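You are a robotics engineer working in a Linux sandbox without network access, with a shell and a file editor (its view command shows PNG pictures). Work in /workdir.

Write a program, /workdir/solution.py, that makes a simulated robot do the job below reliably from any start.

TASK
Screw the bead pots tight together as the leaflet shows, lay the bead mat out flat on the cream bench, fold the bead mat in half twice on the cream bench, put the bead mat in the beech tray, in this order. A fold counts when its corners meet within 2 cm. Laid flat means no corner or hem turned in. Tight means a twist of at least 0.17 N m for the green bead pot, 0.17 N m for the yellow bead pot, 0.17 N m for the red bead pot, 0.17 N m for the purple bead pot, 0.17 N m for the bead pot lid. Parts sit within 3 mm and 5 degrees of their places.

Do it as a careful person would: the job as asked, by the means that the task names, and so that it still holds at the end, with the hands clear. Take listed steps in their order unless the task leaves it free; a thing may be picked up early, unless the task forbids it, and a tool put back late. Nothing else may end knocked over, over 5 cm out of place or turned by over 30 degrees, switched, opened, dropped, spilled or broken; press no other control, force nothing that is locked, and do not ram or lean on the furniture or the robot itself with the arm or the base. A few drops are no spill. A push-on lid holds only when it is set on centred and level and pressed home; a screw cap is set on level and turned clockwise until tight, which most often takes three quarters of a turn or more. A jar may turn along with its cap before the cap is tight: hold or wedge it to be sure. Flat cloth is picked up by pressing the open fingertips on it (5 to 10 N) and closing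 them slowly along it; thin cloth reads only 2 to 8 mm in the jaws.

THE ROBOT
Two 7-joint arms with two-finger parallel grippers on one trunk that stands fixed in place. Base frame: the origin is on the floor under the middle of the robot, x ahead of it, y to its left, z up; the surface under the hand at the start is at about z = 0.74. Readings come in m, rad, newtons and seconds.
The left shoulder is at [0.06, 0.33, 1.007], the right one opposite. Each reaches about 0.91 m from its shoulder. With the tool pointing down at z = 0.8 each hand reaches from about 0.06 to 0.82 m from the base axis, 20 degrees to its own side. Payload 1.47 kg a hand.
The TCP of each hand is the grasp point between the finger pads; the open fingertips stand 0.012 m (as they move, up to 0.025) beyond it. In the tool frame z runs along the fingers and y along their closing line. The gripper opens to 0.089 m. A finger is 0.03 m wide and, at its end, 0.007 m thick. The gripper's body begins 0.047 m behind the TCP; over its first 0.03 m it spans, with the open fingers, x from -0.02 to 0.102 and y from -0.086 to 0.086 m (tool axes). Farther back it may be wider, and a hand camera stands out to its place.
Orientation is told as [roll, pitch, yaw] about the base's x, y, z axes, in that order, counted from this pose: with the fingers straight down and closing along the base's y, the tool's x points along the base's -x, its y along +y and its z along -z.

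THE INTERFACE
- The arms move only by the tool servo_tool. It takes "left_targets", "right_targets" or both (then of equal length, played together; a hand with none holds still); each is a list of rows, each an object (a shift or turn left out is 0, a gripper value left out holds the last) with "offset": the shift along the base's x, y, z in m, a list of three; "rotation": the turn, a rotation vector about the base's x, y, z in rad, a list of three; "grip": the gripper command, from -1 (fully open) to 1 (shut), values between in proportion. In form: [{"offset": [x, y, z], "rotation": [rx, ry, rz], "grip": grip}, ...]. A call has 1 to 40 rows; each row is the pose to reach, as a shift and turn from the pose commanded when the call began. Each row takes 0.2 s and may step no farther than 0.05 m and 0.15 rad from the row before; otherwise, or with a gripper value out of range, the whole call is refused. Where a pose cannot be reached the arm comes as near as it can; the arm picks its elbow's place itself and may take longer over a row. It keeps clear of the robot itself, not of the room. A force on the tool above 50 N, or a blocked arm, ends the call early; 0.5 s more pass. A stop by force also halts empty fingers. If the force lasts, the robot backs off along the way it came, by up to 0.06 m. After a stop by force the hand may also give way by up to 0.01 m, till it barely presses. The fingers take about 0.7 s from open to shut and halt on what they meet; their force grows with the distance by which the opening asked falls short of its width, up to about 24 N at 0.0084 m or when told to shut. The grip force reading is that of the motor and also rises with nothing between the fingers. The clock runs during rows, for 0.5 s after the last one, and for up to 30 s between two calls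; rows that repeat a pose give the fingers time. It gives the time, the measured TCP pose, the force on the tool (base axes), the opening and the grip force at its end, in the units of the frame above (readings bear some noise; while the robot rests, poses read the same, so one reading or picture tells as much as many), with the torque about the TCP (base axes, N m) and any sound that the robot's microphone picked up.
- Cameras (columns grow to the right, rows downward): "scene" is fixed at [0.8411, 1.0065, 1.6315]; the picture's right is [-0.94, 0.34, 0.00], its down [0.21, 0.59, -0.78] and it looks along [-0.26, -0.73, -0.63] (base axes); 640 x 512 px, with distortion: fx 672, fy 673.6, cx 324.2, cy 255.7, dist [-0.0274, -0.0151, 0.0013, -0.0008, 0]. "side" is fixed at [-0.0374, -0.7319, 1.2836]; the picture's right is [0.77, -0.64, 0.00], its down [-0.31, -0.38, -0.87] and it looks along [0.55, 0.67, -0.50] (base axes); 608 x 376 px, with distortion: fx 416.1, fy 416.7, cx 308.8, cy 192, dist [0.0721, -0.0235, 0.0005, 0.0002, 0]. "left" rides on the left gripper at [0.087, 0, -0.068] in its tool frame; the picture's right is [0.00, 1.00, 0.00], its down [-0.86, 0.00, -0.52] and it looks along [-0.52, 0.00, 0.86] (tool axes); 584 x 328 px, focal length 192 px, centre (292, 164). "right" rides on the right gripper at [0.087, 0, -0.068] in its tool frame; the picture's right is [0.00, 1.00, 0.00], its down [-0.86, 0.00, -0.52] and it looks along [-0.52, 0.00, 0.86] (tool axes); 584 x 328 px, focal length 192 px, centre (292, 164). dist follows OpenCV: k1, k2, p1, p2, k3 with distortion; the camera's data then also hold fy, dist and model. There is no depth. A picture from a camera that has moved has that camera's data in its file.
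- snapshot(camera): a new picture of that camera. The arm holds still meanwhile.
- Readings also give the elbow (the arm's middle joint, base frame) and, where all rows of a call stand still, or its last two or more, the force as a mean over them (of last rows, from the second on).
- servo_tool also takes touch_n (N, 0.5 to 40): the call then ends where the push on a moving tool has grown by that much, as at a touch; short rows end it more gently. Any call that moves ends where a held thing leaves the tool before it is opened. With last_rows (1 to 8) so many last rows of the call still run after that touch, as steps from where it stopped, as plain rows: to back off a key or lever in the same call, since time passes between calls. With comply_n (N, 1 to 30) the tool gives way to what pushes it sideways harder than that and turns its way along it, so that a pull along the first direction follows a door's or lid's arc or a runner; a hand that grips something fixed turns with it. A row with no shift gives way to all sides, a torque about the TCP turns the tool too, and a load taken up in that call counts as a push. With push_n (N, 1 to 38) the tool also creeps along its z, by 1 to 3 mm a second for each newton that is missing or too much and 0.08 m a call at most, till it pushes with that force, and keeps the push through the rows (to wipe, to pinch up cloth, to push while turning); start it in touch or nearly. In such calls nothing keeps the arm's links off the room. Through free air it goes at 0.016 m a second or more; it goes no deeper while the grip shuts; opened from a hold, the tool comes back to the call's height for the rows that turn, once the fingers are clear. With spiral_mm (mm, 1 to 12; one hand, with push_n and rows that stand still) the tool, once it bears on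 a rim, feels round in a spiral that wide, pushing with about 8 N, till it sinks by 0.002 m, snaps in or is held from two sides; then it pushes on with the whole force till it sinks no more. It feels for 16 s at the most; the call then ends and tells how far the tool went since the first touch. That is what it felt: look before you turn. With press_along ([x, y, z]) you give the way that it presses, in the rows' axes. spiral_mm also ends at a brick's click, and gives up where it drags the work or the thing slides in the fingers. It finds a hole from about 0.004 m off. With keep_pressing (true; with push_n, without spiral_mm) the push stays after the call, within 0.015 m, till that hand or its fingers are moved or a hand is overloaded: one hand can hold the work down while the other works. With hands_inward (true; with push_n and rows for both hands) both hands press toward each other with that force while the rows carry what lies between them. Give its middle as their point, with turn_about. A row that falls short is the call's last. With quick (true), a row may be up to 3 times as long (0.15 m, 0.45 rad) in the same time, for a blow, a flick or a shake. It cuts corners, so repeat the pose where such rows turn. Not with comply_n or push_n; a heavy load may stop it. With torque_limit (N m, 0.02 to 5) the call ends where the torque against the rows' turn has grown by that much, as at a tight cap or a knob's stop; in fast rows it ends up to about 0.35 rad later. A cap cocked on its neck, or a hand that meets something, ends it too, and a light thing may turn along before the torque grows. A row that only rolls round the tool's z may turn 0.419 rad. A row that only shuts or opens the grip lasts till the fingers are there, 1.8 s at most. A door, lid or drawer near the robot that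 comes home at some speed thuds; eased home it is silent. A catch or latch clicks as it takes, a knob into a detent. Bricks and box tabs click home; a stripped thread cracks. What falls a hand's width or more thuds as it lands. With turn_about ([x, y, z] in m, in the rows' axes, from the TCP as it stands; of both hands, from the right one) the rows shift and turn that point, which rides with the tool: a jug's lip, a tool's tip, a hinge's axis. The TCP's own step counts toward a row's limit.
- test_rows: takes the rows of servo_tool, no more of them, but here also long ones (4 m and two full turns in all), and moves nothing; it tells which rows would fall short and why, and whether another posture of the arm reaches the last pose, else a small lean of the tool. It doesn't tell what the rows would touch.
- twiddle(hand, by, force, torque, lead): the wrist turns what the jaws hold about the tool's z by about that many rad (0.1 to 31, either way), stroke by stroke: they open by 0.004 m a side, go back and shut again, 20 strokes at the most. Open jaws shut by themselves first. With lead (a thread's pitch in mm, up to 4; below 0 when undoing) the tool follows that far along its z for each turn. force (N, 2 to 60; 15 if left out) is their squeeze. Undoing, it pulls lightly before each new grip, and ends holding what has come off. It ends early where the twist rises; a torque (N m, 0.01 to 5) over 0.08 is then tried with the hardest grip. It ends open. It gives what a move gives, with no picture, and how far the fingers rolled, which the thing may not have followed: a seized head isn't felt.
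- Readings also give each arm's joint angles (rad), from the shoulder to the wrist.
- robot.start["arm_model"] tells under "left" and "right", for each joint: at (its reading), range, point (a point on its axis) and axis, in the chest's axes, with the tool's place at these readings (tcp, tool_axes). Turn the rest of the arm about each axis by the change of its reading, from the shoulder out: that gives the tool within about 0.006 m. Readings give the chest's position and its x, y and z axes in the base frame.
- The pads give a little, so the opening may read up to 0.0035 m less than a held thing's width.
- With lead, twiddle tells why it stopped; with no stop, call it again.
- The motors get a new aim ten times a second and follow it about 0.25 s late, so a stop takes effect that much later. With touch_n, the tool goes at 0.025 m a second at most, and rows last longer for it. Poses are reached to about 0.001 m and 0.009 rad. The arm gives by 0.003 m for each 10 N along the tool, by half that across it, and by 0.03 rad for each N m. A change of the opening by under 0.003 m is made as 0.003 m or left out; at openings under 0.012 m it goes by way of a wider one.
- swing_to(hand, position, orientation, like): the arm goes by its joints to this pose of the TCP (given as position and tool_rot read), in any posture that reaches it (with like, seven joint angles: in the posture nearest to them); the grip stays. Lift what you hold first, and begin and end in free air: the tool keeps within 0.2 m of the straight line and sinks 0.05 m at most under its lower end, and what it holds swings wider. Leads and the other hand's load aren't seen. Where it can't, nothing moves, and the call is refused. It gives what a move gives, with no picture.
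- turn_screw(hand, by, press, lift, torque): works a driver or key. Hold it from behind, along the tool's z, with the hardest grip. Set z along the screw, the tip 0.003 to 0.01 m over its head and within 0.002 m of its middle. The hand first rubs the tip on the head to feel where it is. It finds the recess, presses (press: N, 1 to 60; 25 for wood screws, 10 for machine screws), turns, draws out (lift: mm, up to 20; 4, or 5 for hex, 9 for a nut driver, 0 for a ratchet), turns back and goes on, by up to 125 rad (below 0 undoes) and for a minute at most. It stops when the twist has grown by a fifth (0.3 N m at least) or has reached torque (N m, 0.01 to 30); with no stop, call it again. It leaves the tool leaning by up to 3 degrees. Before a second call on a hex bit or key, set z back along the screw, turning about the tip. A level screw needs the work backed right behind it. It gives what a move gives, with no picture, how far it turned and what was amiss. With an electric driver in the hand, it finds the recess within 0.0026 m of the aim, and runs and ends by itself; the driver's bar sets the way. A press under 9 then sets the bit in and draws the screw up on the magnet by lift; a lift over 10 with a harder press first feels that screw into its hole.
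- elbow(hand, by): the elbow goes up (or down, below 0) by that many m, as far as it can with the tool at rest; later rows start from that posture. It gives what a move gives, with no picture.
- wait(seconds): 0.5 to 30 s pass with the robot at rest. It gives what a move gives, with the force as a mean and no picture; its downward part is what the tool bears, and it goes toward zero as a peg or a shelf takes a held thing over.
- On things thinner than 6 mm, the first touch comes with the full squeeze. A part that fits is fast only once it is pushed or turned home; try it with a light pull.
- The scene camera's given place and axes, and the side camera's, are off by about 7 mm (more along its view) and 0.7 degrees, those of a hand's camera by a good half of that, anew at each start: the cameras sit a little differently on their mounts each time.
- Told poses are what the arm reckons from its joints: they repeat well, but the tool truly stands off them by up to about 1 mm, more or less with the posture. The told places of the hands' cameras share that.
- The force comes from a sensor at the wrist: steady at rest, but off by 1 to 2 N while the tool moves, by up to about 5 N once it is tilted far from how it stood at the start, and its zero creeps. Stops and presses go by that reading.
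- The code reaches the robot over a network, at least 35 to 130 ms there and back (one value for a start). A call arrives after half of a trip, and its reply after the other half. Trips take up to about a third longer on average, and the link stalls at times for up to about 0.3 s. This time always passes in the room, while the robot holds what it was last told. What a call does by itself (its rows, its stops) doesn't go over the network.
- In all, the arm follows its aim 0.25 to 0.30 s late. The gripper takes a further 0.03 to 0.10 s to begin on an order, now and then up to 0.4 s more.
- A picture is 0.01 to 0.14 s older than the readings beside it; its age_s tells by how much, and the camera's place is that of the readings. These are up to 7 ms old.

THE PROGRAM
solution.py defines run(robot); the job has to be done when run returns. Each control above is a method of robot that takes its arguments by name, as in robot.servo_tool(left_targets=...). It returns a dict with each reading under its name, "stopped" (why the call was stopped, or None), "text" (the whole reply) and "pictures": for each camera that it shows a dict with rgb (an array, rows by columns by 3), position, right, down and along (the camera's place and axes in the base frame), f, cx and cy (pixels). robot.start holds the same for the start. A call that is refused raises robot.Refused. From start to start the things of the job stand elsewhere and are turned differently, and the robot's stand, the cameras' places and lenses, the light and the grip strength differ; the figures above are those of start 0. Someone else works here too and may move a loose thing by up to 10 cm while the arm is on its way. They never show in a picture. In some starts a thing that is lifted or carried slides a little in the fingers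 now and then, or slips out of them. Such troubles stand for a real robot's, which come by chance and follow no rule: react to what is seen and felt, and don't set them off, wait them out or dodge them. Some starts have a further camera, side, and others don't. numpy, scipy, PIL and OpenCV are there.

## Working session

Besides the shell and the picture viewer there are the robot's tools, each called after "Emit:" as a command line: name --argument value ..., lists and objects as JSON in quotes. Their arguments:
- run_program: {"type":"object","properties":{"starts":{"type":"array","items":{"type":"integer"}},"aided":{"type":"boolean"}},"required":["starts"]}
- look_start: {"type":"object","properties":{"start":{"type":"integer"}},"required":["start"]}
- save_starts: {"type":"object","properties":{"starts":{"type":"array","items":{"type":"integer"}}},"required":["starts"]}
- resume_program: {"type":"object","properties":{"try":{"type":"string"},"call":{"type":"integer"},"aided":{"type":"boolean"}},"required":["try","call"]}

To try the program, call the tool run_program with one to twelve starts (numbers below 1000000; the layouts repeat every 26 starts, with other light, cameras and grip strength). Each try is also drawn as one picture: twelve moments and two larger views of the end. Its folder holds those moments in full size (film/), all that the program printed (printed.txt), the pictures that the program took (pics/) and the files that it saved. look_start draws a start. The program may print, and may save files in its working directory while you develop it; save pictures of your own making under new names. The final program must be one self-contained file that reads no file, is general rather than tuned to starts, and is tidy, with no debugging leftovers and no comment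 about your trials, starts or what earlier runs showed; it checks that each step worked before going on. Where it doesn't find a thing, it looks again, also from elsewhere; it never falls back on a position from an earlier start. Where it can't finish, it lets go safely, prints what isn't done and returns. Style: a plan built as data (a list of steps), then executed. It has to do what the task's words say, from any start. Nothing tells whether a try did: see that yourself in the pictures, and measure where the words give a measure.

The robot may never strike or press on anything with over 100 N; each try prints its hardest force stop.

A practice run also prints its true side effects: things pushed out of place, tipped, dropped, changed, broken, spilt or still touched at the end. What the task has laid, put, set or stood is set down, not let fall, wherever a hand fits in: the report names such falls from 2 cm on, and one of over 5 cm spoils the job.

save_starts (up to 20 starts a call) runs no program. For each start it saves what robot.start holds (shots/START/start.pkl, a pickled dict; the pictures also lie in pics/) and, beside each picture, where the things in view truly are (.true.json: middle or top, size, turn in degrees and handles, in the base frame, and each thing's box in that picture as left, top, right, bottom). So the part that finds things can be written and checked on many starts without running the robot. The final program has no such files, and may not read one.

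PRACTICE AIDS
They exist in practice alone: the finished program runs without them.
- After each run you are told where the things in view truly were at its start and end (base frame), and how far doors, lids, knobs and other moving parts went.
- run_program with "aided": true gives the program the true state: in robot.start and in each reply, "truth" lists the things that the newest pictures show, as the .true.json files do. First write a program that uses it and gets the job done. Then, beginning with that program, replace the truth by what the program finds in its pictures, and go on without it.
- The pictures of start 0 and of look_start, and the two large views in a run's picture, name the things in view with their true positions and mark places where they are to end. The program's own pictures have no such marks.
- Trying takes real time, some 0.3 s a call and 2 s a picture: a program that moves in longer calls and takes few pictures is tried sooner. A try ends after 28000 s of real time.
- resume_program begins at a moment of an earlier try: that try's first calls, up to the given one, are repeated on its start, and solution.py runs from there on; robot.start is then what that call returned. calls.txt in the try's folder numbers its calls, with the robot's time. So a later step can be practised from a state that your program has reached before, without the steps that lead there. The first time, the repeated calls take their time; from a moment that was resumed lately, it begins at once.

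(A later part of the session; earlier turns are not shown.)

```bash
cd /workdir/dev; wc -l src/*.py; cat src/80_mat.py
```

```text
    79 src/00_head.py
   239 src/10_motion.py
   141 src/20_view.py
   252 src/30_find.py
   111 src/35_shape.py
   124 src/40_scene.py
   200 src/50_worker.py
   367 src/60_pots.py
   273 src/70_cloth.py
   473 src/80_mat.py
    69 src/90_plan.py
  2328 total
# ---------------------------------------------------------------- laying the mat flat

TIP_DEPTH = 0.026
LAYING_MOVES = 40


def square_to(way):
    return np.array([-way[1], way[0]])


def tip_pinch(xy, inward):
    return Pinch(xy + TIP_DEPTH * inward, square_to(inward), 0.044)


def hem_pinch(tip, partner):
    """A pinch by a corner that closes along the hem which leads to another corner."""
    arm, other = tip.arms_toward(partner)
    along = unit(partner - tip.xy)
    inward = square_to(along) * np.sign(square_to(along) @ other)
    along = arm if abs(arm @ inward) < 0.2 else along
    return Pinch(tip.xy + 0.046 * along + 0.018 * inward, -along, 0.04, one_sided=True)


def loose_tip(worker, shape):
    """The tip of a heap that is most likely a corner of the mat and that the left hand can get at."""
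    scene = worker.scene

    def merit(tip):
        inside = tip.xy + TIP_DEPTH * tip.inward
        cramped = max(0.06 - scene.gap(np.array([*above(inside, 0.02), 0.0])), 0, scene.bench.outside(inside) + 0.02)
        trails = tip.angle < 2.0 and tip.inward @ worker.trailing < -0.6
        return (dist(tip.xy, shape.centre) - 0.04 * max(tip.angle - 1.6, 0) + 0.12 * trails - 3 * cramped
                + 3 * min(spare_reach("left", above(inside, 0.03)), 0))

    return max(shape.tips(widest=math.pi), key=merit)


def trail_out(worker, tip):
    """Hangs the mat by a tip and trails it out to the left; returns the tip at its far end."""
    arms, scene = worker.arms, worker.scene
    end = np.array([scene.bench.low[0] + 0.14, min(scene.bench.high[1] - 0.07, mat_line(scene) + 0.36, 0.64)])
    worker.rest("right")
    pinch(worker, {"left": tip_pinch(tip.xy, tip.inward)})
    hang_by_one(worker, "left", end - 0.52 * ALONG_Y, MAT_DIAGONAL + 0.005, -math.pi / 2 - heading(tip.inward))
    lay_down(worker, "left", end, ALONG_Y, 0.52)
    shape = outline_of_mat(worker, look_down(worker, {"right": end - 0.36 * ALONG_Y}))
    if not shape.found:
        raise Setback("the bead mat's far end is not to be seen")
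    return max(shape.tips(widest=math.pi), key=lambda far: dist(far.xy, arms.at("left")[:2]))


def hang_diagonal(worker, shape):
    """Finds a diagonal by trailing the mat, draws it taut and lays it down, so that the other corners trail."""
    tip = trail_out(worker, loose_tip(worker, shape))
    diagonal = worker.arms.at("left")[:2] - tip.xy
    if diagonal[1] < 0.2:
        raise Setback("the bead mat stays bunched up")
    pinch(worker, {"right": tip_pinch(tip.xy, unit(tip.inward + unit(diagonal)))})
    hang_by_two(worker, 0.1, 0.26, slack=0.012)
    draw_taut(worker, MAT_DIAGONAL - 2 * TIP_DEPTH - 0.008, 2.0)
    draw_along(worker, ((-0.05, 0.26), (-0.05, 0.16), (0.1, 0.06), (0.225, DRAG_HEIGHT)))
    spread_out(worker, SIDES)


def hem_flaw(hem):
    """How unlike a long hem that lies straight the line between two tips is."""
    left, right = hem
    bends = [math.acos(min(tip.arms_toward(other.xy)[0] @ unit(other.xy - tip.xy), 1)) for tip, other in (hem, hem[::-1])]
    return (sum(bends) + 0.7 * sum(abs(tip.angle - math.pi / 2) for tip in hem)
            + 15 * abs(dist(left.xy, right.xy) - MAT_LONG + 0.005))


def crossing(hem, other):
    """Where two hems cross, well away from their ends; or None."""
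    a, b, c, d = (tip.xy for tip in (*hem, *other))
    shares = np.linalg.lstsq(np.array([b - a, c - d]).T, c - a, rcond=None)[0]
    return a + shares[0] * (b - a) if np.abs(shares - 0.5).max() < 0.42 else None


def hem_shows(view, hem, notch):
    """How clearly a hem shows, near a notch in the outline, as a dark line on the layer under it."""
    way, cell = unit(hem[0].xy - hem[1].xy), 0.0006
    along, across = np.meshgrid(np.arange(-0.1, 0.1, cell), np.arange(-0.016, 0.016, cell), indexing="ij")
    points = above(notch + along[..., None] * way + across[..., None] * square_to(way), 0.003)
    on_mat = ndimage.minimum_filter(view.sample(mat_share(view) * view.clear, points) > 0.6, 15)
    lines = on_mat * ndimage.gaussian_filter(view.sample(view.light, points), (2, 1.6), order=(0, 2))
    best = np.zeros(lines.shape[1])
    for row in lines[::5]:
        best = ndimage.maximum_filter1d(best, 3) + row
    note("shows", round(best.max(), 3), hem[0].xy.round(2), hem[1].xy.round(2))  # dev
    return best.max()


def graspable(scene, hem):
    """Whether two corners lie so that each hand can get at one."""
    left, right = (tip.xy for tip in hem)
    return (dist(left, right) > 0.26 and unit(left - right)[1] > 0.4
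            and all(scene.bench.outside(tip.xy + TIP_DEPTH * tip.inward) < -0.008 and scene.tray.outside(tip.xy) > 0.015
                    and spare_reach(side, above(tip.xy, 0.03)) > -0.08 for side, tip in zip(SIDES, hem)))


def free_hem(worker, shape):
    """Two corners, the left one first, with a long hem between them that nothing lies on; or None."""
    def flaw(hem):
        return hem_flaw(hem) + 0.8 * (worker.trailing @ (hem[0].xy + hem[1].xy - 2 * shape.centre) < 0)

    hems = sorted(itertools.combinations(sorted(shape.tips(), key=lambda tip: -tip.xy[1]), 2), key=flaw)
    note("hems", [(round(float(flaw(hem)), 2), (hem[0].xy * 100).round().tolist(), (hem[1].xy * 100).round().tolist()) for hem in hems[:2]])  # dev
    if not hems or flaw(hems[0]) > 2.0:
        return None
    best = hems[0]
    for rival in hems[1:]:
        notch = crossing(best, rival)
        if notch is not None and hem_flaw(rival) < 2.6 and 0.4 < shape.share < 0.7:
            view = look_down(worker, {"left" if notch[1] > 0 else "right": notch}, 0.085)[0]
            show_notch(view, notch)  # dev
            best = max((best, rival), key=lambda hem: hem_shows(view, hem, notch))
            break
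    return best if graspable(worker.scene, best) else None


def lay_by_hem(worker, shape, hem, overturn=False):
    """Hangs the mat by a long hem and lays it out with that hem leading, if need be on its other face."""
    left, right = hem
    near = square_to(left.xy - right.xy) @ (shape.centre - right.xy) < 0 and not overturn
    pinch(worker, {"left": hem_pinch(left, right.xy), "right": hem_pinch(right, left.xy)})
    hang_by_two(worker, 0.32 if near else 0.1, 0.28, slack=0.012)
    draw_taut(worker, MAT_LONG - 0.06, 1.2)
    if near:
        draw_along(worker, ((0.32, 0.27), (0.2, 0.2), (0.07, DRAG_HEIGHT + 0.012), (0.045, DRAG_HEIGHT)))
        spread_out(worker, SIDES)
    elif overturn:
        draw_along(worker, ((-0.07, 0.27), (-0.07, 0.19), (0.17, 0.07), (0.25, 0.055)))
        release(worker, SIDES)
    else:
        draw_along(worker, ((-0.03, 0.27), (-0.03, 0.17), (0.17, DRAG_HEIGHT + 0.012), (0.275, DRAG_HEIGHT)))
        spread_out(worker, SIDES)


def scrape(worker, shape, hem):
    """Draws the mat by its sound hem over the bench's edge, which opens a flap under it or turns that one up."""
    left, right = hem
    lay_by_hem(worker, shape, hem, overturn=square_to(left.xy - right.xy) @ (shape.centre - right.xy) < 0)


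def sound_hem(worker, shape):
    """The long hem that lies opposite the worst corner, if the hands can take it; or None."""
    worst = np.argmax(shape.lacks + np.roll(shape.lacks, 1) + shape.diagonal_lacks + 0.02 * shape.blunt)
    ends = shape.corners[[0, 1] if worst > 1 else [3, 2]]
    hem = tuple(min(shape.tips(widest=math.pi), key=lambda tip: dist(tip.xy, corner)) for corner in ends)
    return hem if hem_flaw(hem) < 1.8 and graspable(worker.scene, hem) else None


def smooth(worker, shape):
    """Strokes the two corners of the side or diagonal that lacks most apart."""
    lack, first, apart_by = max([(lack, first, 1) for first, lack in enumerate(shape.lacks)]
                                + [(lack - 0.015, first, 2) for first, lack in enumerate(shape.diagonal_lacks)])
    ends = sorted(shape.corners[[first, (first + apart_by) % 4]], key=heading, reverse=True)
    strokes, length = {}, np.clip(lack / 2 + 0.015, 0.03, 0.05)
    for side, corner, other in zip(SIDES, ends, ends[::-1]):
        outward = unit(corner - shape.centre)
        strokes[side] = corner - 0.024 * outward, length * unit(unit(corner - other) + 0.25 * outward)
    stroke(worker, strokes)


def fetch(worker, shape):
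    """Lifts the mat off the tray, pinched well away from the rim, and lays it on the bench."""
    grid = shape.grid
    xy, _ = grid.best(np.minimum(ndimage.distance_transform_edt(shape.mask) * grid.cell, 0.025) - ~shape.mask
                      + np.minimum(np.abs(worker.scene.tray.outside(grid.points)), 0.06)
                      - 0.01 * np.linalg.norm(grid.points - shape.centre, axis=-1))
    worker.rest("left")
    pinch(worker, {"right": Pinch(xy, ALONG_Y)})
    hang_by_one(worker, "right", xy, 0.3, 0.0)
    abandon_mat(worker)


def since(moves, *marks):
    """The moves that were made after the last one of some kinds."""
    return list(itertools.takewhile(lambda move: move not in marks, reversed(moves)))


def next_move(worker, shape, before, moves):
    """What to do next to a mat that has had some moves, with the arguments for it; None once it lies flat."""
    bench, tray, lack = worker.scene.bench, worker.scene.tray, shape.lacks.max()
    note("flat?", round(shape.share, 3), (shape.lacks * 1000).round(), round(shape.dents * 1000), shape.blunt * 1)  # dev
    if tray.outside(shape.centre) < 0.03:
        return fetch, ()
    strokes = len(since(moves, fetch, hang_diagonal, lay_by_hem, scrape))
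    placed = (bench.outside(shape.rim).max() < 0.01 and tray.outside(shape.rim).min() > 0
              and shape.rim[:, 0].max() < bench.low[0] + 0.34)
    hems = since(moves, hang_diagonal, scrape).count(lay_by_hem)
    tucked = shape.blunt.any() and (lack > 0.0155 or shape.dents > 0.014)
    if placed and not tucked:
        if shape.share > 0.955 and lack < 0.013 + 0.001 * strokes and shape.dents < 0.011 + 0.001 * strokes:
            return None
        spread = shape.share > (0.72 if strokes or moves[-2:] == [lay_by_hem] * 2 else 0.86)
        helps = not strokes or shape.shortfall < before.shortfall - 0.008 or (strokes < 2 and lack < 0.02)
        if spread and helps and strokes < 5:
            return smooth, ()
    if placed and shape.share > (0.78 if hems > 1 else 0.86) and scrape not in moves[-2:] and (hem := sound_hem(worker, shape)):
        return scrape, (hem,)
    strip = shape.share > 0.47 and shape.box.size[0] * shape.box.size[1] < 0.6 * MAT_LONG * MAT_SHORT
    hopeful = (strip or shape.share > 0.65 or moves[-1:] in ([hang_diagonal], [scrape])
               or (moves and shape.share > before.share + 0.06))
    if hopeful and hems < 4 and (hem := free_hem(worker, shape)):
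        return lay_by_hem, (hem,)
    return hang_diagonal, ()


def lay_flat(worker):
    """Hangs the mat by a diagonal, then by its long hems, and smooths it, till all of it lies open."""
    moves, shape = [], None
    for _ in range(LAYING_MOVES):
        before, shape = shape, see_mat(worker)
        choice = next_move(worker, shape, before, moves)
        if choice is None:
            return
        move, arguments = choice
        moves.append(move)
        note("ACT", move.__name__.split("_")[-1])  # dev
        try:
            move(worker, shape, *arguments)
        except Setback:
            note("setback", sys.exc_info()[1])  # dev
            abandon_mat(worker)
    raise Trouble("the bead mat would not lie flat")


# ---------------------------------------------------------------- folding the mat and putting it away

OVERHANG, FOLD_OVERHANG, FROM_HEM = 0.028, 0.031, 0.05
FINGER_THICKNESS = 0.007


def see_tray(worker):
    """Looks at the tray from above, from more places if it is not where it was."""
    scene, views = worker.scene, []
    for aside in (0.0, 0.12, -0.12):
        views += look_down(worker, {"right": scene.tray.centre + aside * ALONG_Y})
        if tray := find_tray(views, scene.bench, scene.tray):
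            note("tray", tray.centre, round(tray.yaw, 3), DEV["truth"].get("beech tray", {}).get("centre"), DEV["truth"].get("beech tray", {}).get("yaw"))  # dev
            scene.tray = tray
            return tray
    raise Trouble("the tray is nowhere to be seen")


def left_rim(tray):
    """The middle of the tray's left rim, and the way that leads out of the tray over it."""
    out, depth = max(((toward(tray.yaw + turn * math.pi / 2), tray.size[turn % 2]) for turn in range(4)),
                     key=lambda option: option[0][1])
    return tray.centre + out * depth / 2, out


def strip_place(scene):
    """Where the middle of the first fold is to lie, and the way along it from the tray."""
    rim, out = left_rim(scene.tray)
    along = unit(out + ALONG_Y)
    slide = np.clip(scene.bench.low[0] + 0.17 - (rim + 0.14 * along)[0], -0.05, 0.05)
    overhang = OVERHANG + 0.055 * max(out @ square_to(along), 0)
    middle = rim - slide * square_to(out) + (MAT_LONG / 2 - overhang) * along
    return middle - (MAT_SHORT / 4 - 0.01) * square_to(along), along


def check_fold(shape, size, slack):
    """Layers that miss each other make the outline larger than the packet, or dent it."""
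    over = shape.box.size - size
    note("folded?", (over * 1000).round(1), round((dist(*shape.corners[[0, 3]]) - MAT_SHORT / 2) * 1000), round(shape.share, 3), round(shape.dents * 1000), layers(), "GAP", gaps())  # dev
    if (over > slack).any() or over.min() < -0.022 or shape.dents > slack[1] - 0.002:
        raise Setback("the corners of the fold do not meet")


def lopsided(worker, side):
    """How much more of the mat lies beyond a hand that pinches its middle line than before it."""
    arms, view = worker.arms, worker.look(side)
    inward = unit(arms.at(other_side(side)) - arms.at(side))[:2]
    depths, spans = np.meshgrid(np.arange(0.01, 0.06, 0.01), np.arange(0.06, 0.16, 0.001), indexing="ij")
    beyond, before = (view.sample(mat_share(view), above(arms.at(side)[:2] + depths[..., None] * inward + sign * spans[..., None]
                                                         * square_to(inward) * OUTWARD[side], 0.002)) > 0.5 for sign in (1, -1))
    return 0.001 * np.median(beyond.sum(1) - before.sum(1))


def fold_lengthwise(worker):
    """Lifts the mat by its middle line, so that the halves hang together, and lays it with one end on the tray's rim."""
    DEV["turn"] = 0.0  # dev
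    see_tray(worker)
    near_left, near_right, far_right, far_left = see_mat(worker).corners
    name_layers(far_left, near_left, near_right, far_right)  # dev
    ends = {"left": (near_left + far_left) / 2, "right": (near_right + far_right) / 2}
    along = unit(ends["left"] - ends["right"])
    pinch(worker, {side: Pinch(end - 0.02 * OUTWARD[side] * along + 0.003 * square_to(along), square_to(along))
                   for side, end in ends.items()})
    misses = [lopsided(worker, side) for side in SIDES]
    note("lopsided", np.array(misses) * 1000, true_flanks(worker))  # dev
    if max(map(abs, misses)) > 0.02:
        raise Setback("the bead mat was not taken by its middle")
    lay_strip(worker)


def lay_strip(worker):
    """Lowers the doubled mat beside the bench and draws it over the edge to its place."""
    scene = worker.scene
    end, along = strip_place(scene)
    way, angle = -square_to(along), heading(along)
    start = end - way * (end[0] - scene.bench.low[0] + 0.045) / way[0]
    middle, first_angle, _ = hands_line(worker.arms)
    swing(worker, [(*middle, first_angle, 0.18), (*start, math.pi / 2, 0.19), (*start, math.pi / 2, 0.1)], settle=1)
    swing(worker, [(*(start + 0.1 * way), angle, DRAG_HEIGHT + 0.012), (*end, angle, DRAG_HEIGHT)],
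          step=0.022, settle=1, right_higher=TRAY_HEIGHT + 0.003)
    note("drawn", layers(True), on_rim(worker))  # dev
    slip_off(worker, way, 0.02)
    scene.mat_at, worker.trailing = end - 0.05 * way, unit(ALONG_Y - ALONG_X)


def slanting(side, tip, height, way, tilt, width=0.0):
    """A hand with its lower fingertip at a place and its fingers slanting down along a way, or against it if tilt < 0."""
    pose = Pose(np.zeros(3), wrap(heading(way) - math.pi / 2) + OUTWARD[side] * math.pi, width=width, roll=-tilt)
    _, across, along = pose.axes.T
    return replace(pose, at=above(tip, height) - tip_length(width) * along + width / 2 * across * np.sign(across[2]))


def drawn_off(pose):
    """Where a slanting hand stands once it has left the edge that it held."""
    return pose.over(pose.at[:2] - 0.032 * unit(pose.axes[:2, 2]), pose.height + 0.037)


def slanted(side, tip, height, way, tilt):
    """A shut hand that slants as much as its reach allows, up to a tilt."""
    poses = [slanting(side, tip, height, way, less) for less in np.linspace(tilt, math.copysign(0.15, tilt), 14)]
    return next((pose for pose in poses if reaches(side, pose, drawn_off(pose))), poses[-1])


def feel_floor(arms, side, pose):
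    """Lowers a hand from just over a pose till it touches and lifts it free; returns its height over the pose."""
    free = arms.read(side, "ft_force")[2]
    arms.go(side, pose.raised(-0.005), step=0.0015, touch_n=3)
    pressed = max(arms.read(side, "ft_force")[2] - free, 0)
    note("floor", arms.pose(side).height - pose.height, pressed)  # dev
    arms.rows(side, [{"offset": [0, 0, 0.0015 + 0.0003 * pressed]}] * 2)
    return arms.pose(side).height - pose.height


def scoop(worker, side, way, tilt, floor, stations):
    """Runs the lower fingertip under an edge and shuts the jaws; stations are (its place, its rise, the opening)."""
    arms = worker.arms

    def poses(tilt):
        return [slanting(side, xy, floor + FINGER_THICKNESS * math.sin(tilt) + rise, way, tilt, width)
                for xy, rise, width in stations]

    while tilt > 0.75 and not reaches(side, poses(tilt)[0], margin=0.055):
        tilt -= 0.05
    start, *onward = poses(tilt)
    worker.travel(side, start.raised(0.08), settle=0)
    if arms.go(side, start.raised(0.025), step=0.02) or arms.go(side, start.raised(0.005), step=0.005, settle=1):
        raise Miss("a hand cannot get at the edge of the bead mat")
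    higher = feel_floor(arms, side, start)
    closeup(worker, side)  # dev
    arms.go(side, *(pose.raised(higher) for pose in onward), step=0.008, settle=3)
    worker.pinches[side] = Pinch(stations[-1][0], way)
    note("scooped", side, round(higher, 4), arms.opening(side), arms.read(side, "ft_force"), layers(True), on_rim(worker))  # dev
    if not pinching(worker, side):
        draw_off(worker, side, 0.03)
        raise Miss("the edge of the bead mat could not be taken")
    return tilt


def draw_off(worker, side, width):
    """Opens a slanting hand a little and draws it off the mat."""
    arms = worker.arms
    pose = arms.pose(side)
    back = drawn_off(pose)
    arms.go(side, pose.raised(0.003, width=width / 2), pose.raised(0.005, width=width), settle=1)
    arms.go(side, back, back.raised(0.05, roll=pose.roll * 0.6), leaned(side, back.raised(0.1, roll=0.0)), step=0.02)
    worker.pinches.clear()


def take_from_rim(worker, side, shape, from_near):
    """Takes all layers of the end that juts over the tray's rim; returns the fingertips' place, depth and tilt."""
    rim, out = left_rim(worker.scene.tray)
    along = toward(shape.box.yaw)
    views = look_down(worker, {"right": shape.corners[1] + 0.05 * ALONG_X}, 0.16)
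    raised = Shape(views, Grid.around(rim, 0.16, 0.002), TRAY_HEIGHT + 0.002).rim
    near, far = (raised[np.argmax(raised @ (sign * square_to(along) - along))] for sign in (1, -1))
    edge = near + from_near * unit(far - near)
    depth = min((rim - edge) @ out / (along @ out) - 0.011, 0.02)
    note("end", "depth", depth, on_rim(worker))  # dev
    if depth < -0.002:
        raise Setback("the bead mat does not jut over the tray's rim")
    tip = edge + depth * along
    worker.rest(other_side(side))
    closing = ((0.0, 0.052), (0.006, 0.04), (0.012, 0.027), (0.015, 0.014), (0.016, 0.0))
    return tip, depth, scoop(worker, side, along, 0.98, TRAY_FLOOR,
                             [(edge - 0.015 * along, *closing[0]), *((tip, *stage) for stage in closing)])


def fold_across(worker):
    """Turns the end that lies on the tray's rim over like a page, a little past the other end, which lifts the fold."""
    strip = see_mat(worker)
    check_fold(strip, (MAT_LONG, MAT_SHORT / 2), (0.028, 0.02))
    along, (near, _, _, far) = toward(strip.box.yaw), strip.corners
    goal = near + FROM_HEM * unit(far - near)
    side = "right" if reaches("right", slanted("right", goal - 0.02 * along, 0.02, along, -0.8)) else "left"
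    tip, _, tilt = take_from_rim(worker, side, strip, FROM_HEM)
    goal = goal - (MAT_LONG - dist(tip, goal) - 0.004) * along
    last = slanted(side, goal, 0.02, along, -0.8).roll
    turn = [slanting(side, tip + (goal - tip) * (1 - math.cos(math.pi * share)) / 2,
                     0.03 - 0.011 * share + 0.115 * math.sin(math.pi * share), along,
                     tilt - (tilt + last) * share) for share in np.linspace(0.1, 1, 10)]
    move_mat(worker, {side: [worker.arms.pose(side).raised(0.012), *turn]}, step=0.02, settle=1, upright=False)
    note("turned", last, layers(True))  # dev
    draw_off(worker, side, 0.016)
    note("off", layers(True), tops())  # dev
    worker.rest("right")
    corner = near + 0.02 * unit(far - near)
    iron(worker, "left", corner - 0.085 * along, corner)
    worker.scene.mat_at = goal - 0.07 * along
    DEV["end"] = np.array((near, far))  # dev


def iron(worker, side, start, end):
    """Brushes along just over the packet with shut fingertips, which lays a curled hem down, and presses that flat."""
    arms = worker.arms
    pose = touch_poses(worker, {side: (start, unit(end - start))}, 0.0)[side].raised(0.008)
    touch_down(worker, {side: pose})
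    arms.go(side, leaned(side, pose.over(end)), step=0.012)
    arms.rows(side, [{}] * 8, push_n=8)
    arms.go(side, arms.pose(side).raised(0.01), arms.pose(side).raised(0.07), step=0.02)
    note("ironed", layers(True))  # dev


def even_fold(worker):
    """Draws the packet along by its fold, so that the halves trail equally, and leaves the fold on the tray's rim."""
    rim, out = left_rim(see_tray(worker))
    packet, depth = see_mat(worker), 0.013
    along = toward(packet.box.yaw)
    note("overshoot", ((packet.corners[[0, 3]] - DEV["end"]) @ along * 1000).round(), tops())  # dev
    check_fold(packet, (MAT_LONG / 2, MAT_SHORT / 2), (0.035, 0.028))
    tip = packet.nose + depth * along
    worker.rest("left")
    tilt = scoop(worker, "right", along, 0.9, 0.0, [
        (tip - width * math.cos(0.9) * along, rise, width)
        for width, rise in zip(np.linspace(0.042, 0.0, 8), (0, 0, 0, 0, 0, 0, 0.001, 0.003))])
    move_mat(worker, {"right": [slanting("right", tip - 0.03 * along, 0.014, along, tilt)]}, 0.008, 6, upright=False)
    note("evened", layers(True), tops())  # dev
    end = tip - ((tip - rim) @ out / (along @ out) + FOLD_OVERHANG - depth) * along
    stations = ((end + 0.07 * along, 0.03), (end + 0.04 * along, 0.055), (end + 0.005 * along, 0.055), (end, 0.031))
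    move_mat(worker, {"right": [slanted("right", *station, along, tilt) for station in stations]}, 0.015, 1, upright=False)
    draw_off(worker, "right", 0.02)
    worker.scene.mat_at = end + 0.075 * along


def put_in_tray(worker):
    """Takes the packet by its fold and draws it over the tray's rim, so that its layers trail together."""
    packet = see_mat(worker)
    check_fold(packet, (MAT_LONG / 2, MAT_SHORT / 2), (0.02, 0.025))
    tray = see_tray(worker)
    along, (_, out) = toward(packet.box.yaw), left_rim(tray)
    tip, depth, tilt = take_from_rim(worker, "right", packet, MAT_SHORT / 4)
    end = tray.centre - (MAT_LONG / 4 - depth + 0.002) * out + square_to(out) * np.clip(tray.centre[0] - 0.52, 0, 0.03)
    stations = ((tip - 0.01 * along, 0.075, along, tilt), (end + 0.09 * out, 0.08, out, tilt),
                (end + 0.02 * out, 0.045, out, 0.9), (end, 0.024, out, 0.8))
    DEV["turn"] = heading(out) - packet.box.yaw  # dev
    move_mat(worker, {"right": [slanted("right", *station) for station in stations]}, 0.016, 1, upright=False)
    note("laid", worker.arms.read("right", "ft_force"), layers(True))  # dev
    draw_off(worker, "right", 0.02)
    worker.scene.mat_at = tray.centre
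    shape = see_mat(worker, TRAY_FLOOR + 0.004)
    note("in tray", tray.outside(shape.rim).max())  # dev
    check_fold(shape, (MAT_LONG / 2, MAT_SHORT / 2), (0.015, 0.015))
    if tray.outside(shape.rim).max() > 0:
        raise Setback("the bead mat hangs over the tray's rim")
```

```bash
cd /workdir/dev; cat src/70_cloth.py src/90_plan.py; cat ex.sh fl.sh; cat x/bed.py x/mix.py
```

```text
# ---------------------------------------------------------------- handling the mat

DRAG_HEIGHT = 0.031
ALONG_X, ALONG_Y = np.eye(2)


@dataclass(frozen=True)
class Pinch:
    """Where the fingers meet and which way they open; if it is one-sided, only the finger ahead moves."""
    xy: np.ndarray
    across: np.ndarray
    width: float = 0.04
    one_sided: bool = False

    @property
    def slide(self):
        """The hand's shift for each unit by which the jaws open."""
        return self.across / 2 * self.one_sided


def bring_hands(worker, poses):
    """Brings one or both hands to their poses through free air; a hand that is in the way goes first."""
    arms = worker.arms
    for side in sorted(poses, key=lambda side: -dist(poses[side].at, arms.at(other_side(side)))):
        other = other_side(side)
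        if dist(poses[side].at[:2], arms.at(other)[:2]) < 0.2 and not pinching(worker, other) and (
                other not in poses or dist(poses[other].at, arms.at(other)) > 0.01):
            worker.rest(other)
        worker.travel(side, poses[side], settle=0)


def look_down(worker, spots, height=0.25):
    """Views of the bench from above, {side: place to look at}."""
    poses = {}
    for side, xy in spots.items():
        pose = Pose(above((max(xy[0] + 0.07, 0.22 + 0.8 * height), xy[1]), height), 0.0, 0.4, 0.0)
        while not reaches(side, pose):
            pose = pose.over(pose.at[:2] + 0.02 * unit(SHOULDER[side][:2] - pose.at[:2]), pitch=pose.pitch * 0.85)
        poses[side] = replace(pose, yaw=float(np.clip(0.0, *yaw_range(side, pose.at))))
    bring_hands(worker, poses)
    worker.arms.follow({side: [pose] for side, pose in poses.items()}, settle=1)
    return [worker.look(side) for side in spots]


def outline_of_mat(worker, views, height=0.002):
    scene = worker.scene
    shape = Shape(views, Grid(scene.bench.low - 0.04, scene.bench.high - (0.06, 0.0), 0.002), height)
    if shape.found:
        scene.note_mat(shape.grid.value(shape.mask, scene.grid.points) > 0.5)
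    show(worker, views, shape)  # dev
    return shape


def see_mat(worker, height=0.002):
    """Looks at the mat with both hands empty, from more places till all of it is seen."""
    scene, views = worker.scene, []
    for forward, aside in ((0.0, 0.0), (-0.06, 0.06), (0.05, -0.06), (0.0, 0.35), (0.0, -0.35)):
        x, y = scene.mat_at + (forward, aside)
        sides = [side for side in SIDES if OUTWARD[side] * y > -0.22]
        views += look_down(worker, {side: (x, y + OUTWARD[side] * 0.13 * (len(sides) - 1)) for side in sides})
        shape = outline_of_mat(worker, views, height)
        if shape.whole or (shape.found and scene.bench.outside(shape.rim).max() > 0):
            break
    if not shape.found:
        raise Trouble("the bead mat is nowhere to be seen")
    return shape


def pinching(worker, side):
    return side in worker.pinches and 0.0006 < worker.arms.opening(side) < 0.022


def touch_poses(worker, spots, width, margin=REACH_MARGIN):
    """Poses with the fingertips just over the bench, {side: (place, way in which the jaws open)}, that have room."""
    def options(side, xy, across):
        for yaw in yaws_like(side, xy, heading(across) + math.pi / 2, math.pi):
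            yield leaned(side, Pose(above(xy, tip_length(width) + 0.004), yaw, width=width), margin)

    def cost(poses):
        balls = {side: hand_balls([pose], width)[0] for side, pose in poses.items()}
        gap = min(worker.scene.gap(own[own[:, 3] > 0.01]).min() for own in balls.values())
        balls = {side: balls.get(side, worker.balls(side)) for side in SIDES}
        return (100 * max(0.02 - gap, 0) + 100 * max(0.04 - apart(*balls.values()).min(), 0)
                + 0.1 * sum(abs(pose.yaw - OUTWARD[side] * 1.2) for side, pose in poses.items()))

    choices = itertools.product(*(options(side, *spot) for side, spot in spots.items()))
    return min((dict(zip(spots, poses)) for poses in choices), key=cost)


def touch_down(worker, poses):
    """Lowers the hands to their poses, or till they bear on the mat."""
    arms = worker.arms
    bring_hands(worker, {side: pose.raised(0.07) for side, pose in poses.items()})
    arms.follow({side: [pose.raised(0.025)] for side, pose in poses.items()}, step=0.025, settle=1)
    if any(dist(arms.at(side), pose.raised(0.025).at) > 0.012 for side, pose in poses.items()):
        raise Setback("a hand cannot get at the bead mat")
    arms.follow({side: [pose] for side, pose in poses.items()}, step=0.005, settle=1, touch_n=12)


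def work_jaws(arms, slides, widths, force):
    """Presses the fingertips on and takes the jaws through some openings, while each hand slides along."""
    arms.call("servo_tool", push_n=force, **{
        f"{side}_targets": [{}] * 4 + [{"grip": grip_value(width), "offset": [*(slide * (width - widths[0])), 0.0]}
                                       for width in (*widths[1:], widths[-1])] for side, slide in slides.items()})


def pinch(worker, pinches):
    """Pinches the mat, {side: Pinch}; a hand that comes up empty tries once more, wider and harder."""
    arms = worker.arms
    for wider in (0.0, 0.015):
        empty = {side: grip for side, grip in pinches.items() if not pinching(worker, side)}
        if empty:
            width = min(max(grip.width for grip in empty.values()) + wider, FULL_OPENING)
            touch_down(worker, touch_poses(worker, {side: (grip.xy + grip.slide * width, grip.across)
                                                    for side, grip in empty.items()}, width))
            work_jaws(arms, {side: grip.slide for side, grip in empty.items()}, np.linspace(width, 0, 8 + 4 * (width > 0.06)),
                      10 if wider else 8)
            worker.pinches.update(empty)
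            arms.follow({side: [arms.pose(side).raised(0.012)] for side in empty}, step=0.012)
            note("pinched", {side: (arms.opening(side), round(arms.pose(side).height, 4)) for side in empty})  # dev
    if not all(pinching(worker, side) for side in pinches):
        raise Setback("the bead mat could not be pinched")


def move_mat(worker, paths, step=0.03, settle=0, upright=True):
    """Takes the pinching hands through lists of poses."""
    stopped = worker.arms.persist(paths, step, settle, upright)
    if not all(pinching(worker, side) for side in paths):
        raise Setback("the bead mat slipped from the fingers")
    if stopped:
        raise Setback("a hand could not follow its way with the bead mat")


def turned_yaw(side, xy, yaw):
    """The yaw in the wrist's range that is the same as a yaw, or nearest to it."""
    low, high = yaw_range(side, xy)
    return float(np.clip((low + high) / 2 + wrap(yaw - (low + high) / 2), low - 0.15, high + 0.15))


def hang_by_one(worker, side, xy, height, turn):
    """Lifts the mat with one hand and lets it hang over a place, turned by an angle."""
    pose = worker.arms.pose(side)
    lifted = pose.over(pose.at, height)
    move_mat(worker, {side: [lifted, lifted.over(xy, yaw=turned_yaw(side, xy, pose.yaw + turn))]}, settle=3)


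def hands_line(arms):
    """The middle between the hands, the heading from the right one to the left one, and their distance."""
    left, right = (arms.at(side)[:2] for side in SIDES)
    return (left + right) / 2, math.pi / 2 + wrap(heading(left - right) - math.pi / 2), dist(left, right)


def swing(worker, stations, span=None, step=0.03, settle=0, right_higher=0.0):
    """Takes both pinching hands through stations: (x and y of their middle, heading of their line, height)."""
    poses = {side: worker.arms.pose(side) for side in SIDES}
    middle, angle, now = hands_line(worker.arms)
    stations = np.array([(*middle, angle, poses["left"].height), *stations])
    stations = np.concatenate([np.linspace(a, b, 2 + int(abs(b[2] - a[2]) / 0.3))[1:] for a, b in zip(stations, stations[1:])])
    move_mat(worker, {side: [Pose(above((x, y) + OUTWARD[side] * (span or now) / 2 * toward(turned), height),
                                  pose.yaw + turned - angle).raised(right_higher * (side == "right"))
                             for x, y, turned, height in stations]
                      for side, pose in poses.items()}, step, settle)


def draw_taut(worker, longest, tension):
    """Moves the pinching hands apart till the mat pulls."""
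    arms = worker.arms
    poses = {side: arms.pose(side) for side in SIDES}
    _, angle, span = hands_line(arms)
    way = toward(angle)

    def pull():
        return (arms.read("right", "ft_force") - arms.read("left", "ft_force"))[:2] @ way

    arms.rows("left", [{}] * 3)
    loose, gain, pulls = pull(), 0.0, []
    while span + gain < longest and pull() - loose < tension:
        gain += 0.005 * tension
        move_mat(worker, {side: [pose.over(pose.at[:2] + OUTWARD[side] * gain / 2 * way)]
                          for side, pose in poses.items()}, settle=2)
        pulls.append(round(float(pull() - loose), 1))  # dev
    note("span", span + gain, pulls[-4:], len(pulls), mat_state(True))  # dev


def hang_by_two(worker, ahead, height, slack=0.0):
    """Lifts the mat with both hands and hangs it along the bench's edge, so far ahead of it."""
    middle, angle, span = hands_line(worker.arms)
    place = (worker.scene.bench.low[0] + ahead, mat_line(worker.scene))
    swing(worker, [(*middle, angle, height * 0.9), (*place, math.pi / 2, height)], span - slack, settle=1)


def draw_along(worker, stations):
    """Draws the mat that both hands hold through stations: (distance ahead of the bench's edge, height)."""
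    scene = worker.scene
    edge, y = scene.bench.low[0], mat_line(scene)
    swing(worker, [(edge + ahead, y, math.pi / 2, height) for ahead, height in stations], step=0.022, settle=1)
    worker.trailing = ALONG_X * np.sign(stations[-2][0] - stations[-1][0])
    scene.mat_at = np.array([edge + stations[-1][0], y]) + 0.1 * worker.trailing
    note("laid", mat_state(True))  # dev


def release(worker, sides):
    """Opens the fingers where they are and lifts them clear."""
    arms = worker.arms
    arms.call("servo_tool", **{f"{side}_targets": [{"grip": grip_value(0.035)}] for side in sides})
    arms.follow({side: [arms.pose(side).raised(0.07)] for side in sides}, step=0.03)
    for side in sides:
        del worker.pinches[side]


def lay_down(worker, side, end, way, run):
    """Lowers the mat that hangs from one hand while moving along a way, so that it trails behind."""
    pose = worker.arms.pose(side)
    stations = ((run, pose.height - 0.015), (run - 0.12, pose.height - 0.055), (0.04, DRAG_HEIGHT + 0.008), (0.0, DRAG_HEIGHT))
    note("hung", mat_state(True))  # dev
    move_mat(worker, {side: [pose.over(end - way * back, height) for back, height in stations]}, step=0.025, settle=1)
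    worker.scene.mat_at = end - way * pose.height / 2
    note("laid", mat_state(True))  # dev


def spread_out(worker, sides):
    """Lets go by opening the fingertips on the bench, which draws the pleat out again."""
    arms, slides = worker.arms, {}
    for side in sides:
        across = toward(arms.pose(side).yaw + math.pi / 2)
        outward = np.sign(across @ (arms.at(side) - arms.at(other_side(side)))[:2])
        slides[side] = outward * across / 2 * worker.pinches.pop(side).one_sided
    arms.follow({side: [arms.pose(side).over(arms.at(side), tip_length(0) + 0.003)] for side in sides}, step=0.01)
    work_jaws(arms, slides, np.linspace(0, 0.05, 7), 5)
    arms.follow({side: [arms.pose(side).raised(0.08)] for side in sides}, step=0.03)


def slip_off(worker, way, wipe):
    """Lets go of a fold; the trailing finger stays where it is, then wipes the pleat over."""
    arms, width = worker.arms, 0.027
    rows = [{"grip": grip_value(width * share), "offset": [*(way * width / 2 * share), 0.0]} for share in (0.33, 0.66, 1, 1)]
    rows += [{"offset": [*(way * (width / 2 + wipe * share)), rise]}
             for share, rise in ((0.33, 0.002), (0.66, 0.004), (1, 0.008), (1, 0.04), (1, 0.075))]
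    arms.call("servo_tool", **{f"{side}_targets": rows for side in worker.pinches})
    worker.pinches.clear()


def abandon_mat(worker):
    """Brings what a hand still holds of the mat over the bench, lowers it, lets go and lifts the hands clear."""
    arms, scene = worker.arms, worker.scene
    keeper = next((side for side in SIDES if pinching(worker, side) and arms.pose(side).height > 0.07), None)
    for side in set(worker.pinches) - {keeper}:
        release(worker, [side])
    if keeper:
        pose, outward = arms.pose(keeper), OUTWARD[keeper] * ALONG_Y
        scene.mat_at = np.array([scene.bench.low[0] + 0.17, mat_line(scene)])
        worker.rest(other_side(keeper))
        stations = (pose.at, 0.4), (scene.mat_at - 0.1 * outward, 0.4), (scene.mat_at + 0.2 * outward, 0.05)
        arms.persist({keeper: [pose.over(*station) for station in stations]}, step=0.025)
        release(worker, [keeper])
    for side in SIDES:
        if arms.pose(side).height < 0.1:
            arms.go(side, arms.pose(side).over(arms.at(side), 0.12))
        if arms.jammed(side):
            arms.go(side, arms.pose(side).over(arms.at(side), 0.25))
            arms.resettle(side, worker.rest_pose(side).at)


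def stroke(worker, strokes):
    """Presses the shut fingertips on the mat and draws them along, {side: (start, shift)}."""
    arms = worker.arms
    touch_down(worker, touch_poses(worker, strokes, 0.0, 0.04))
    arms.call("servo_tool", push_n=4, **{
        f"{side}_targets": [{}] * 5 + [{"offset": [*(share * shift), 0.0]} for share in np.linspace(0, 1, 7)]
        for side, (_, shift) in strokes.items()})
    arms.follow({side: [arms.pose(side).raised(0.07)] for side in strokes}, step=0.03)


# ---------------------------------------------------------------- the plan

@dataclass(frozen=True)
class Step:
    """What is done, by which action, and the action to go back to after a setback."""
    words: str
    action: object
    arguments: tuple = ()
    back_to: object = None


PLAN = [
    Step("find the things on the bench", survey),
    Step(f"stand the {BLUE.name} in the open", stand_base),
    *(Step(f"screw on the {part.name}", screw_on, (part,)) for part in TOWER[1:]),
    Step("tighten the tower and stand it aside", tighten),
    Step("lay the bead mat out flat", lay_flat),
    Step("fold the bead mat once", fold_lengthwise, back_to=lay_flat),
    Step("fold the bead mat again", fold_across, back_to=lay_flat),
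    Step("even out the second fold", even_fold, back_to=lay_flat),
    Step("put the bead mat in the tray", put_in_tray, back_to=lay_flat),
]
SETBACKS = 6


def carry_out(worker, undone):
    """Works off a list of steps, which is kept up to date."""
    setbacks, missed = 0, False
    while undone:
        step = undone[0]
        note("STEP", step.words)  # dev
        try:
            step.action(worker, *step.arguments)
            del undone[0]
            missed = False
        except Setback as setback:
            setbacks += 1
            note("SETBACK", setback)  # dev
            if step.back_to is None or setbacks > SETBACKS:
                raise
            abandon_mat(worker)
            if isinstance(setback, Miss) and not missed:
                print(f"Trying again: {setback}.")
                missed = True
            else:
                print(f"Laying the bead mat out again: {setback}.")
                undone[:] = PLAN[[earlier.action for earlier in PLAN].index(step.back_to):]


def stand_clear(worker):
    """Sets down whatever the hands still hold and lifts them clear."""
    arms = worker.arms
    for side in SIDES:
        if holds(worker, side):
            arms.go(side, arms.pose(side).over(arms.at(side), worker.hang[side] - 0.01), step=0.005, touch_n=3)
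            let_go(worker, side)
    abandon_mat(worker)


def run(robot):
    worker, undone = Worker(robot), list(PLAN)
    try:
        carry_out(worker, undone)
        print("The job is done.")
    except (Trouble, robot.Refused) as trouble:
        note("TROUBLE", trouble)  # dev
        print(f"Stopped: {trouble}. Not done: " + "; ".join(step.words for step in undone) + ".")
        with contextlib.suppress(Trouble, robot.Refused):
            stand_clear(worker)
#!/bin/bash
# ex.sh 'python statement': a resumed experiment
cd /workdir/dev; printf 'def MAIN(robot):\n    w = resumed(robot)\n    %s\n' "$1" > x/e5.py; python3 build.py x/lib.py x/bed.py x/f.py x/g.py x/e5.py
#!/bin/bash
# fl.sh RUN regex: the chosen notes of every start, tersely
for d in $(ls -d /workdir/runs/$1_start* | sort -V); do echo "== ${d##*start}"; grep -hE "$2" $d/log.txt | grep -v " travel " | sed -E 's/^\[([0-9]+) [0-9]+s\] /\1 /; s/\[\[[-0-9]+,[-0-9]+,[-0-9]+\],\[[-0-9]+,[-0-9]+,[-0-9]+\]\]//; s/, /,/g; s/ +/ /g; s/\.0\b//g' | cut -c1-${3:-110}; done
def clear_pots(w):
    """test bed only: sets the pots along the bench's ends, by the truth"""
    a, s = w.arms, w.scene
    w.landmarks.clear(); w.sightings.clear()
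    for part in TOWER: s.places[part] = np.array(DEV["truth"][part.name]["centre"][:2])
    for part in sorted(TOWER, key=lambda p: s.places[p][0]) + [None] + list(TOWER):
        if part is None: w.rest("left"); w.rest("right"); DEV["robot"].snapshot(camera="scene"); continue
        if abs(DEV["truth"][part.name]["centre"][1] - s.bench.centre[1]) > .49: continue
        for attempt in range(2):
            DEV["robot"].snapshot(camera="scene") if attempt else None
            xy = s.places[part] = np.array(DEV["truth"][part.name]["centre"][:2])
            found = grasps(w, part, SIDES, (0.0, 0.35, 0.6, -0.35, 0.8, 1.0))
            if not found: break
            _, side, pose = found[0]
            if dist(xy, a.at(other_side(side))[:2]) < .35: w.rest(other_side(side))
            w.travel(side, pose.raised(.05), settle=0); a.go(side, pose, step=.02)
            if abs(a.grip(side, 0.0) - .05) > .005:
                a.grip(side, .075); a.go(side, pose.raised(.06)); continue
            w.moved(part)
            pts = s.grid.points
            score = OUTWARD[side] * pts[..., 1] + .35 * pts[..., 0] - 5 * (s.room(pts) < .033) - 5 * ~upright_reach(side, pts)
            to = s.grid.best(score)[0]
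            pose = replace(pose, width=None)
            goal = Pose(above(to, hang_of(s, part)), min(yaws_like(side, to, math.pi / 2, math.pi), key=lambda y: abs(y - pose.yaw)))
            a.go(side, pose.raised(.09), goal.raised(.09), goal.raised(.003), step=.045); a.grip(side, .056); a.go(side, goal.raised(.08))
            w.moved(part, to); break
def bed(robot):
    w = Worker(robot); survey(w); clear_pots(w); note("STEP lay"); return w
def resumed(robot):
    w = bare_worker(robot)
    for part in TOWER:
        if part.name in DEV["truth"] and len(w.scene.stack) == 1: w.scene.places[part] = np.array(DEV["truth"][part.name]["centre"][:2])
    return w
def MAIN(robot):
    DEV["cap"] = 800
    if int(robot.start["left_position"][0] * 1e4) % 3 == 0: return _run(robot)
    w = bed(robot)
    while True:
        carry_out(w, PLAN[-5:])
        if DEV["t"] > 560: break
```

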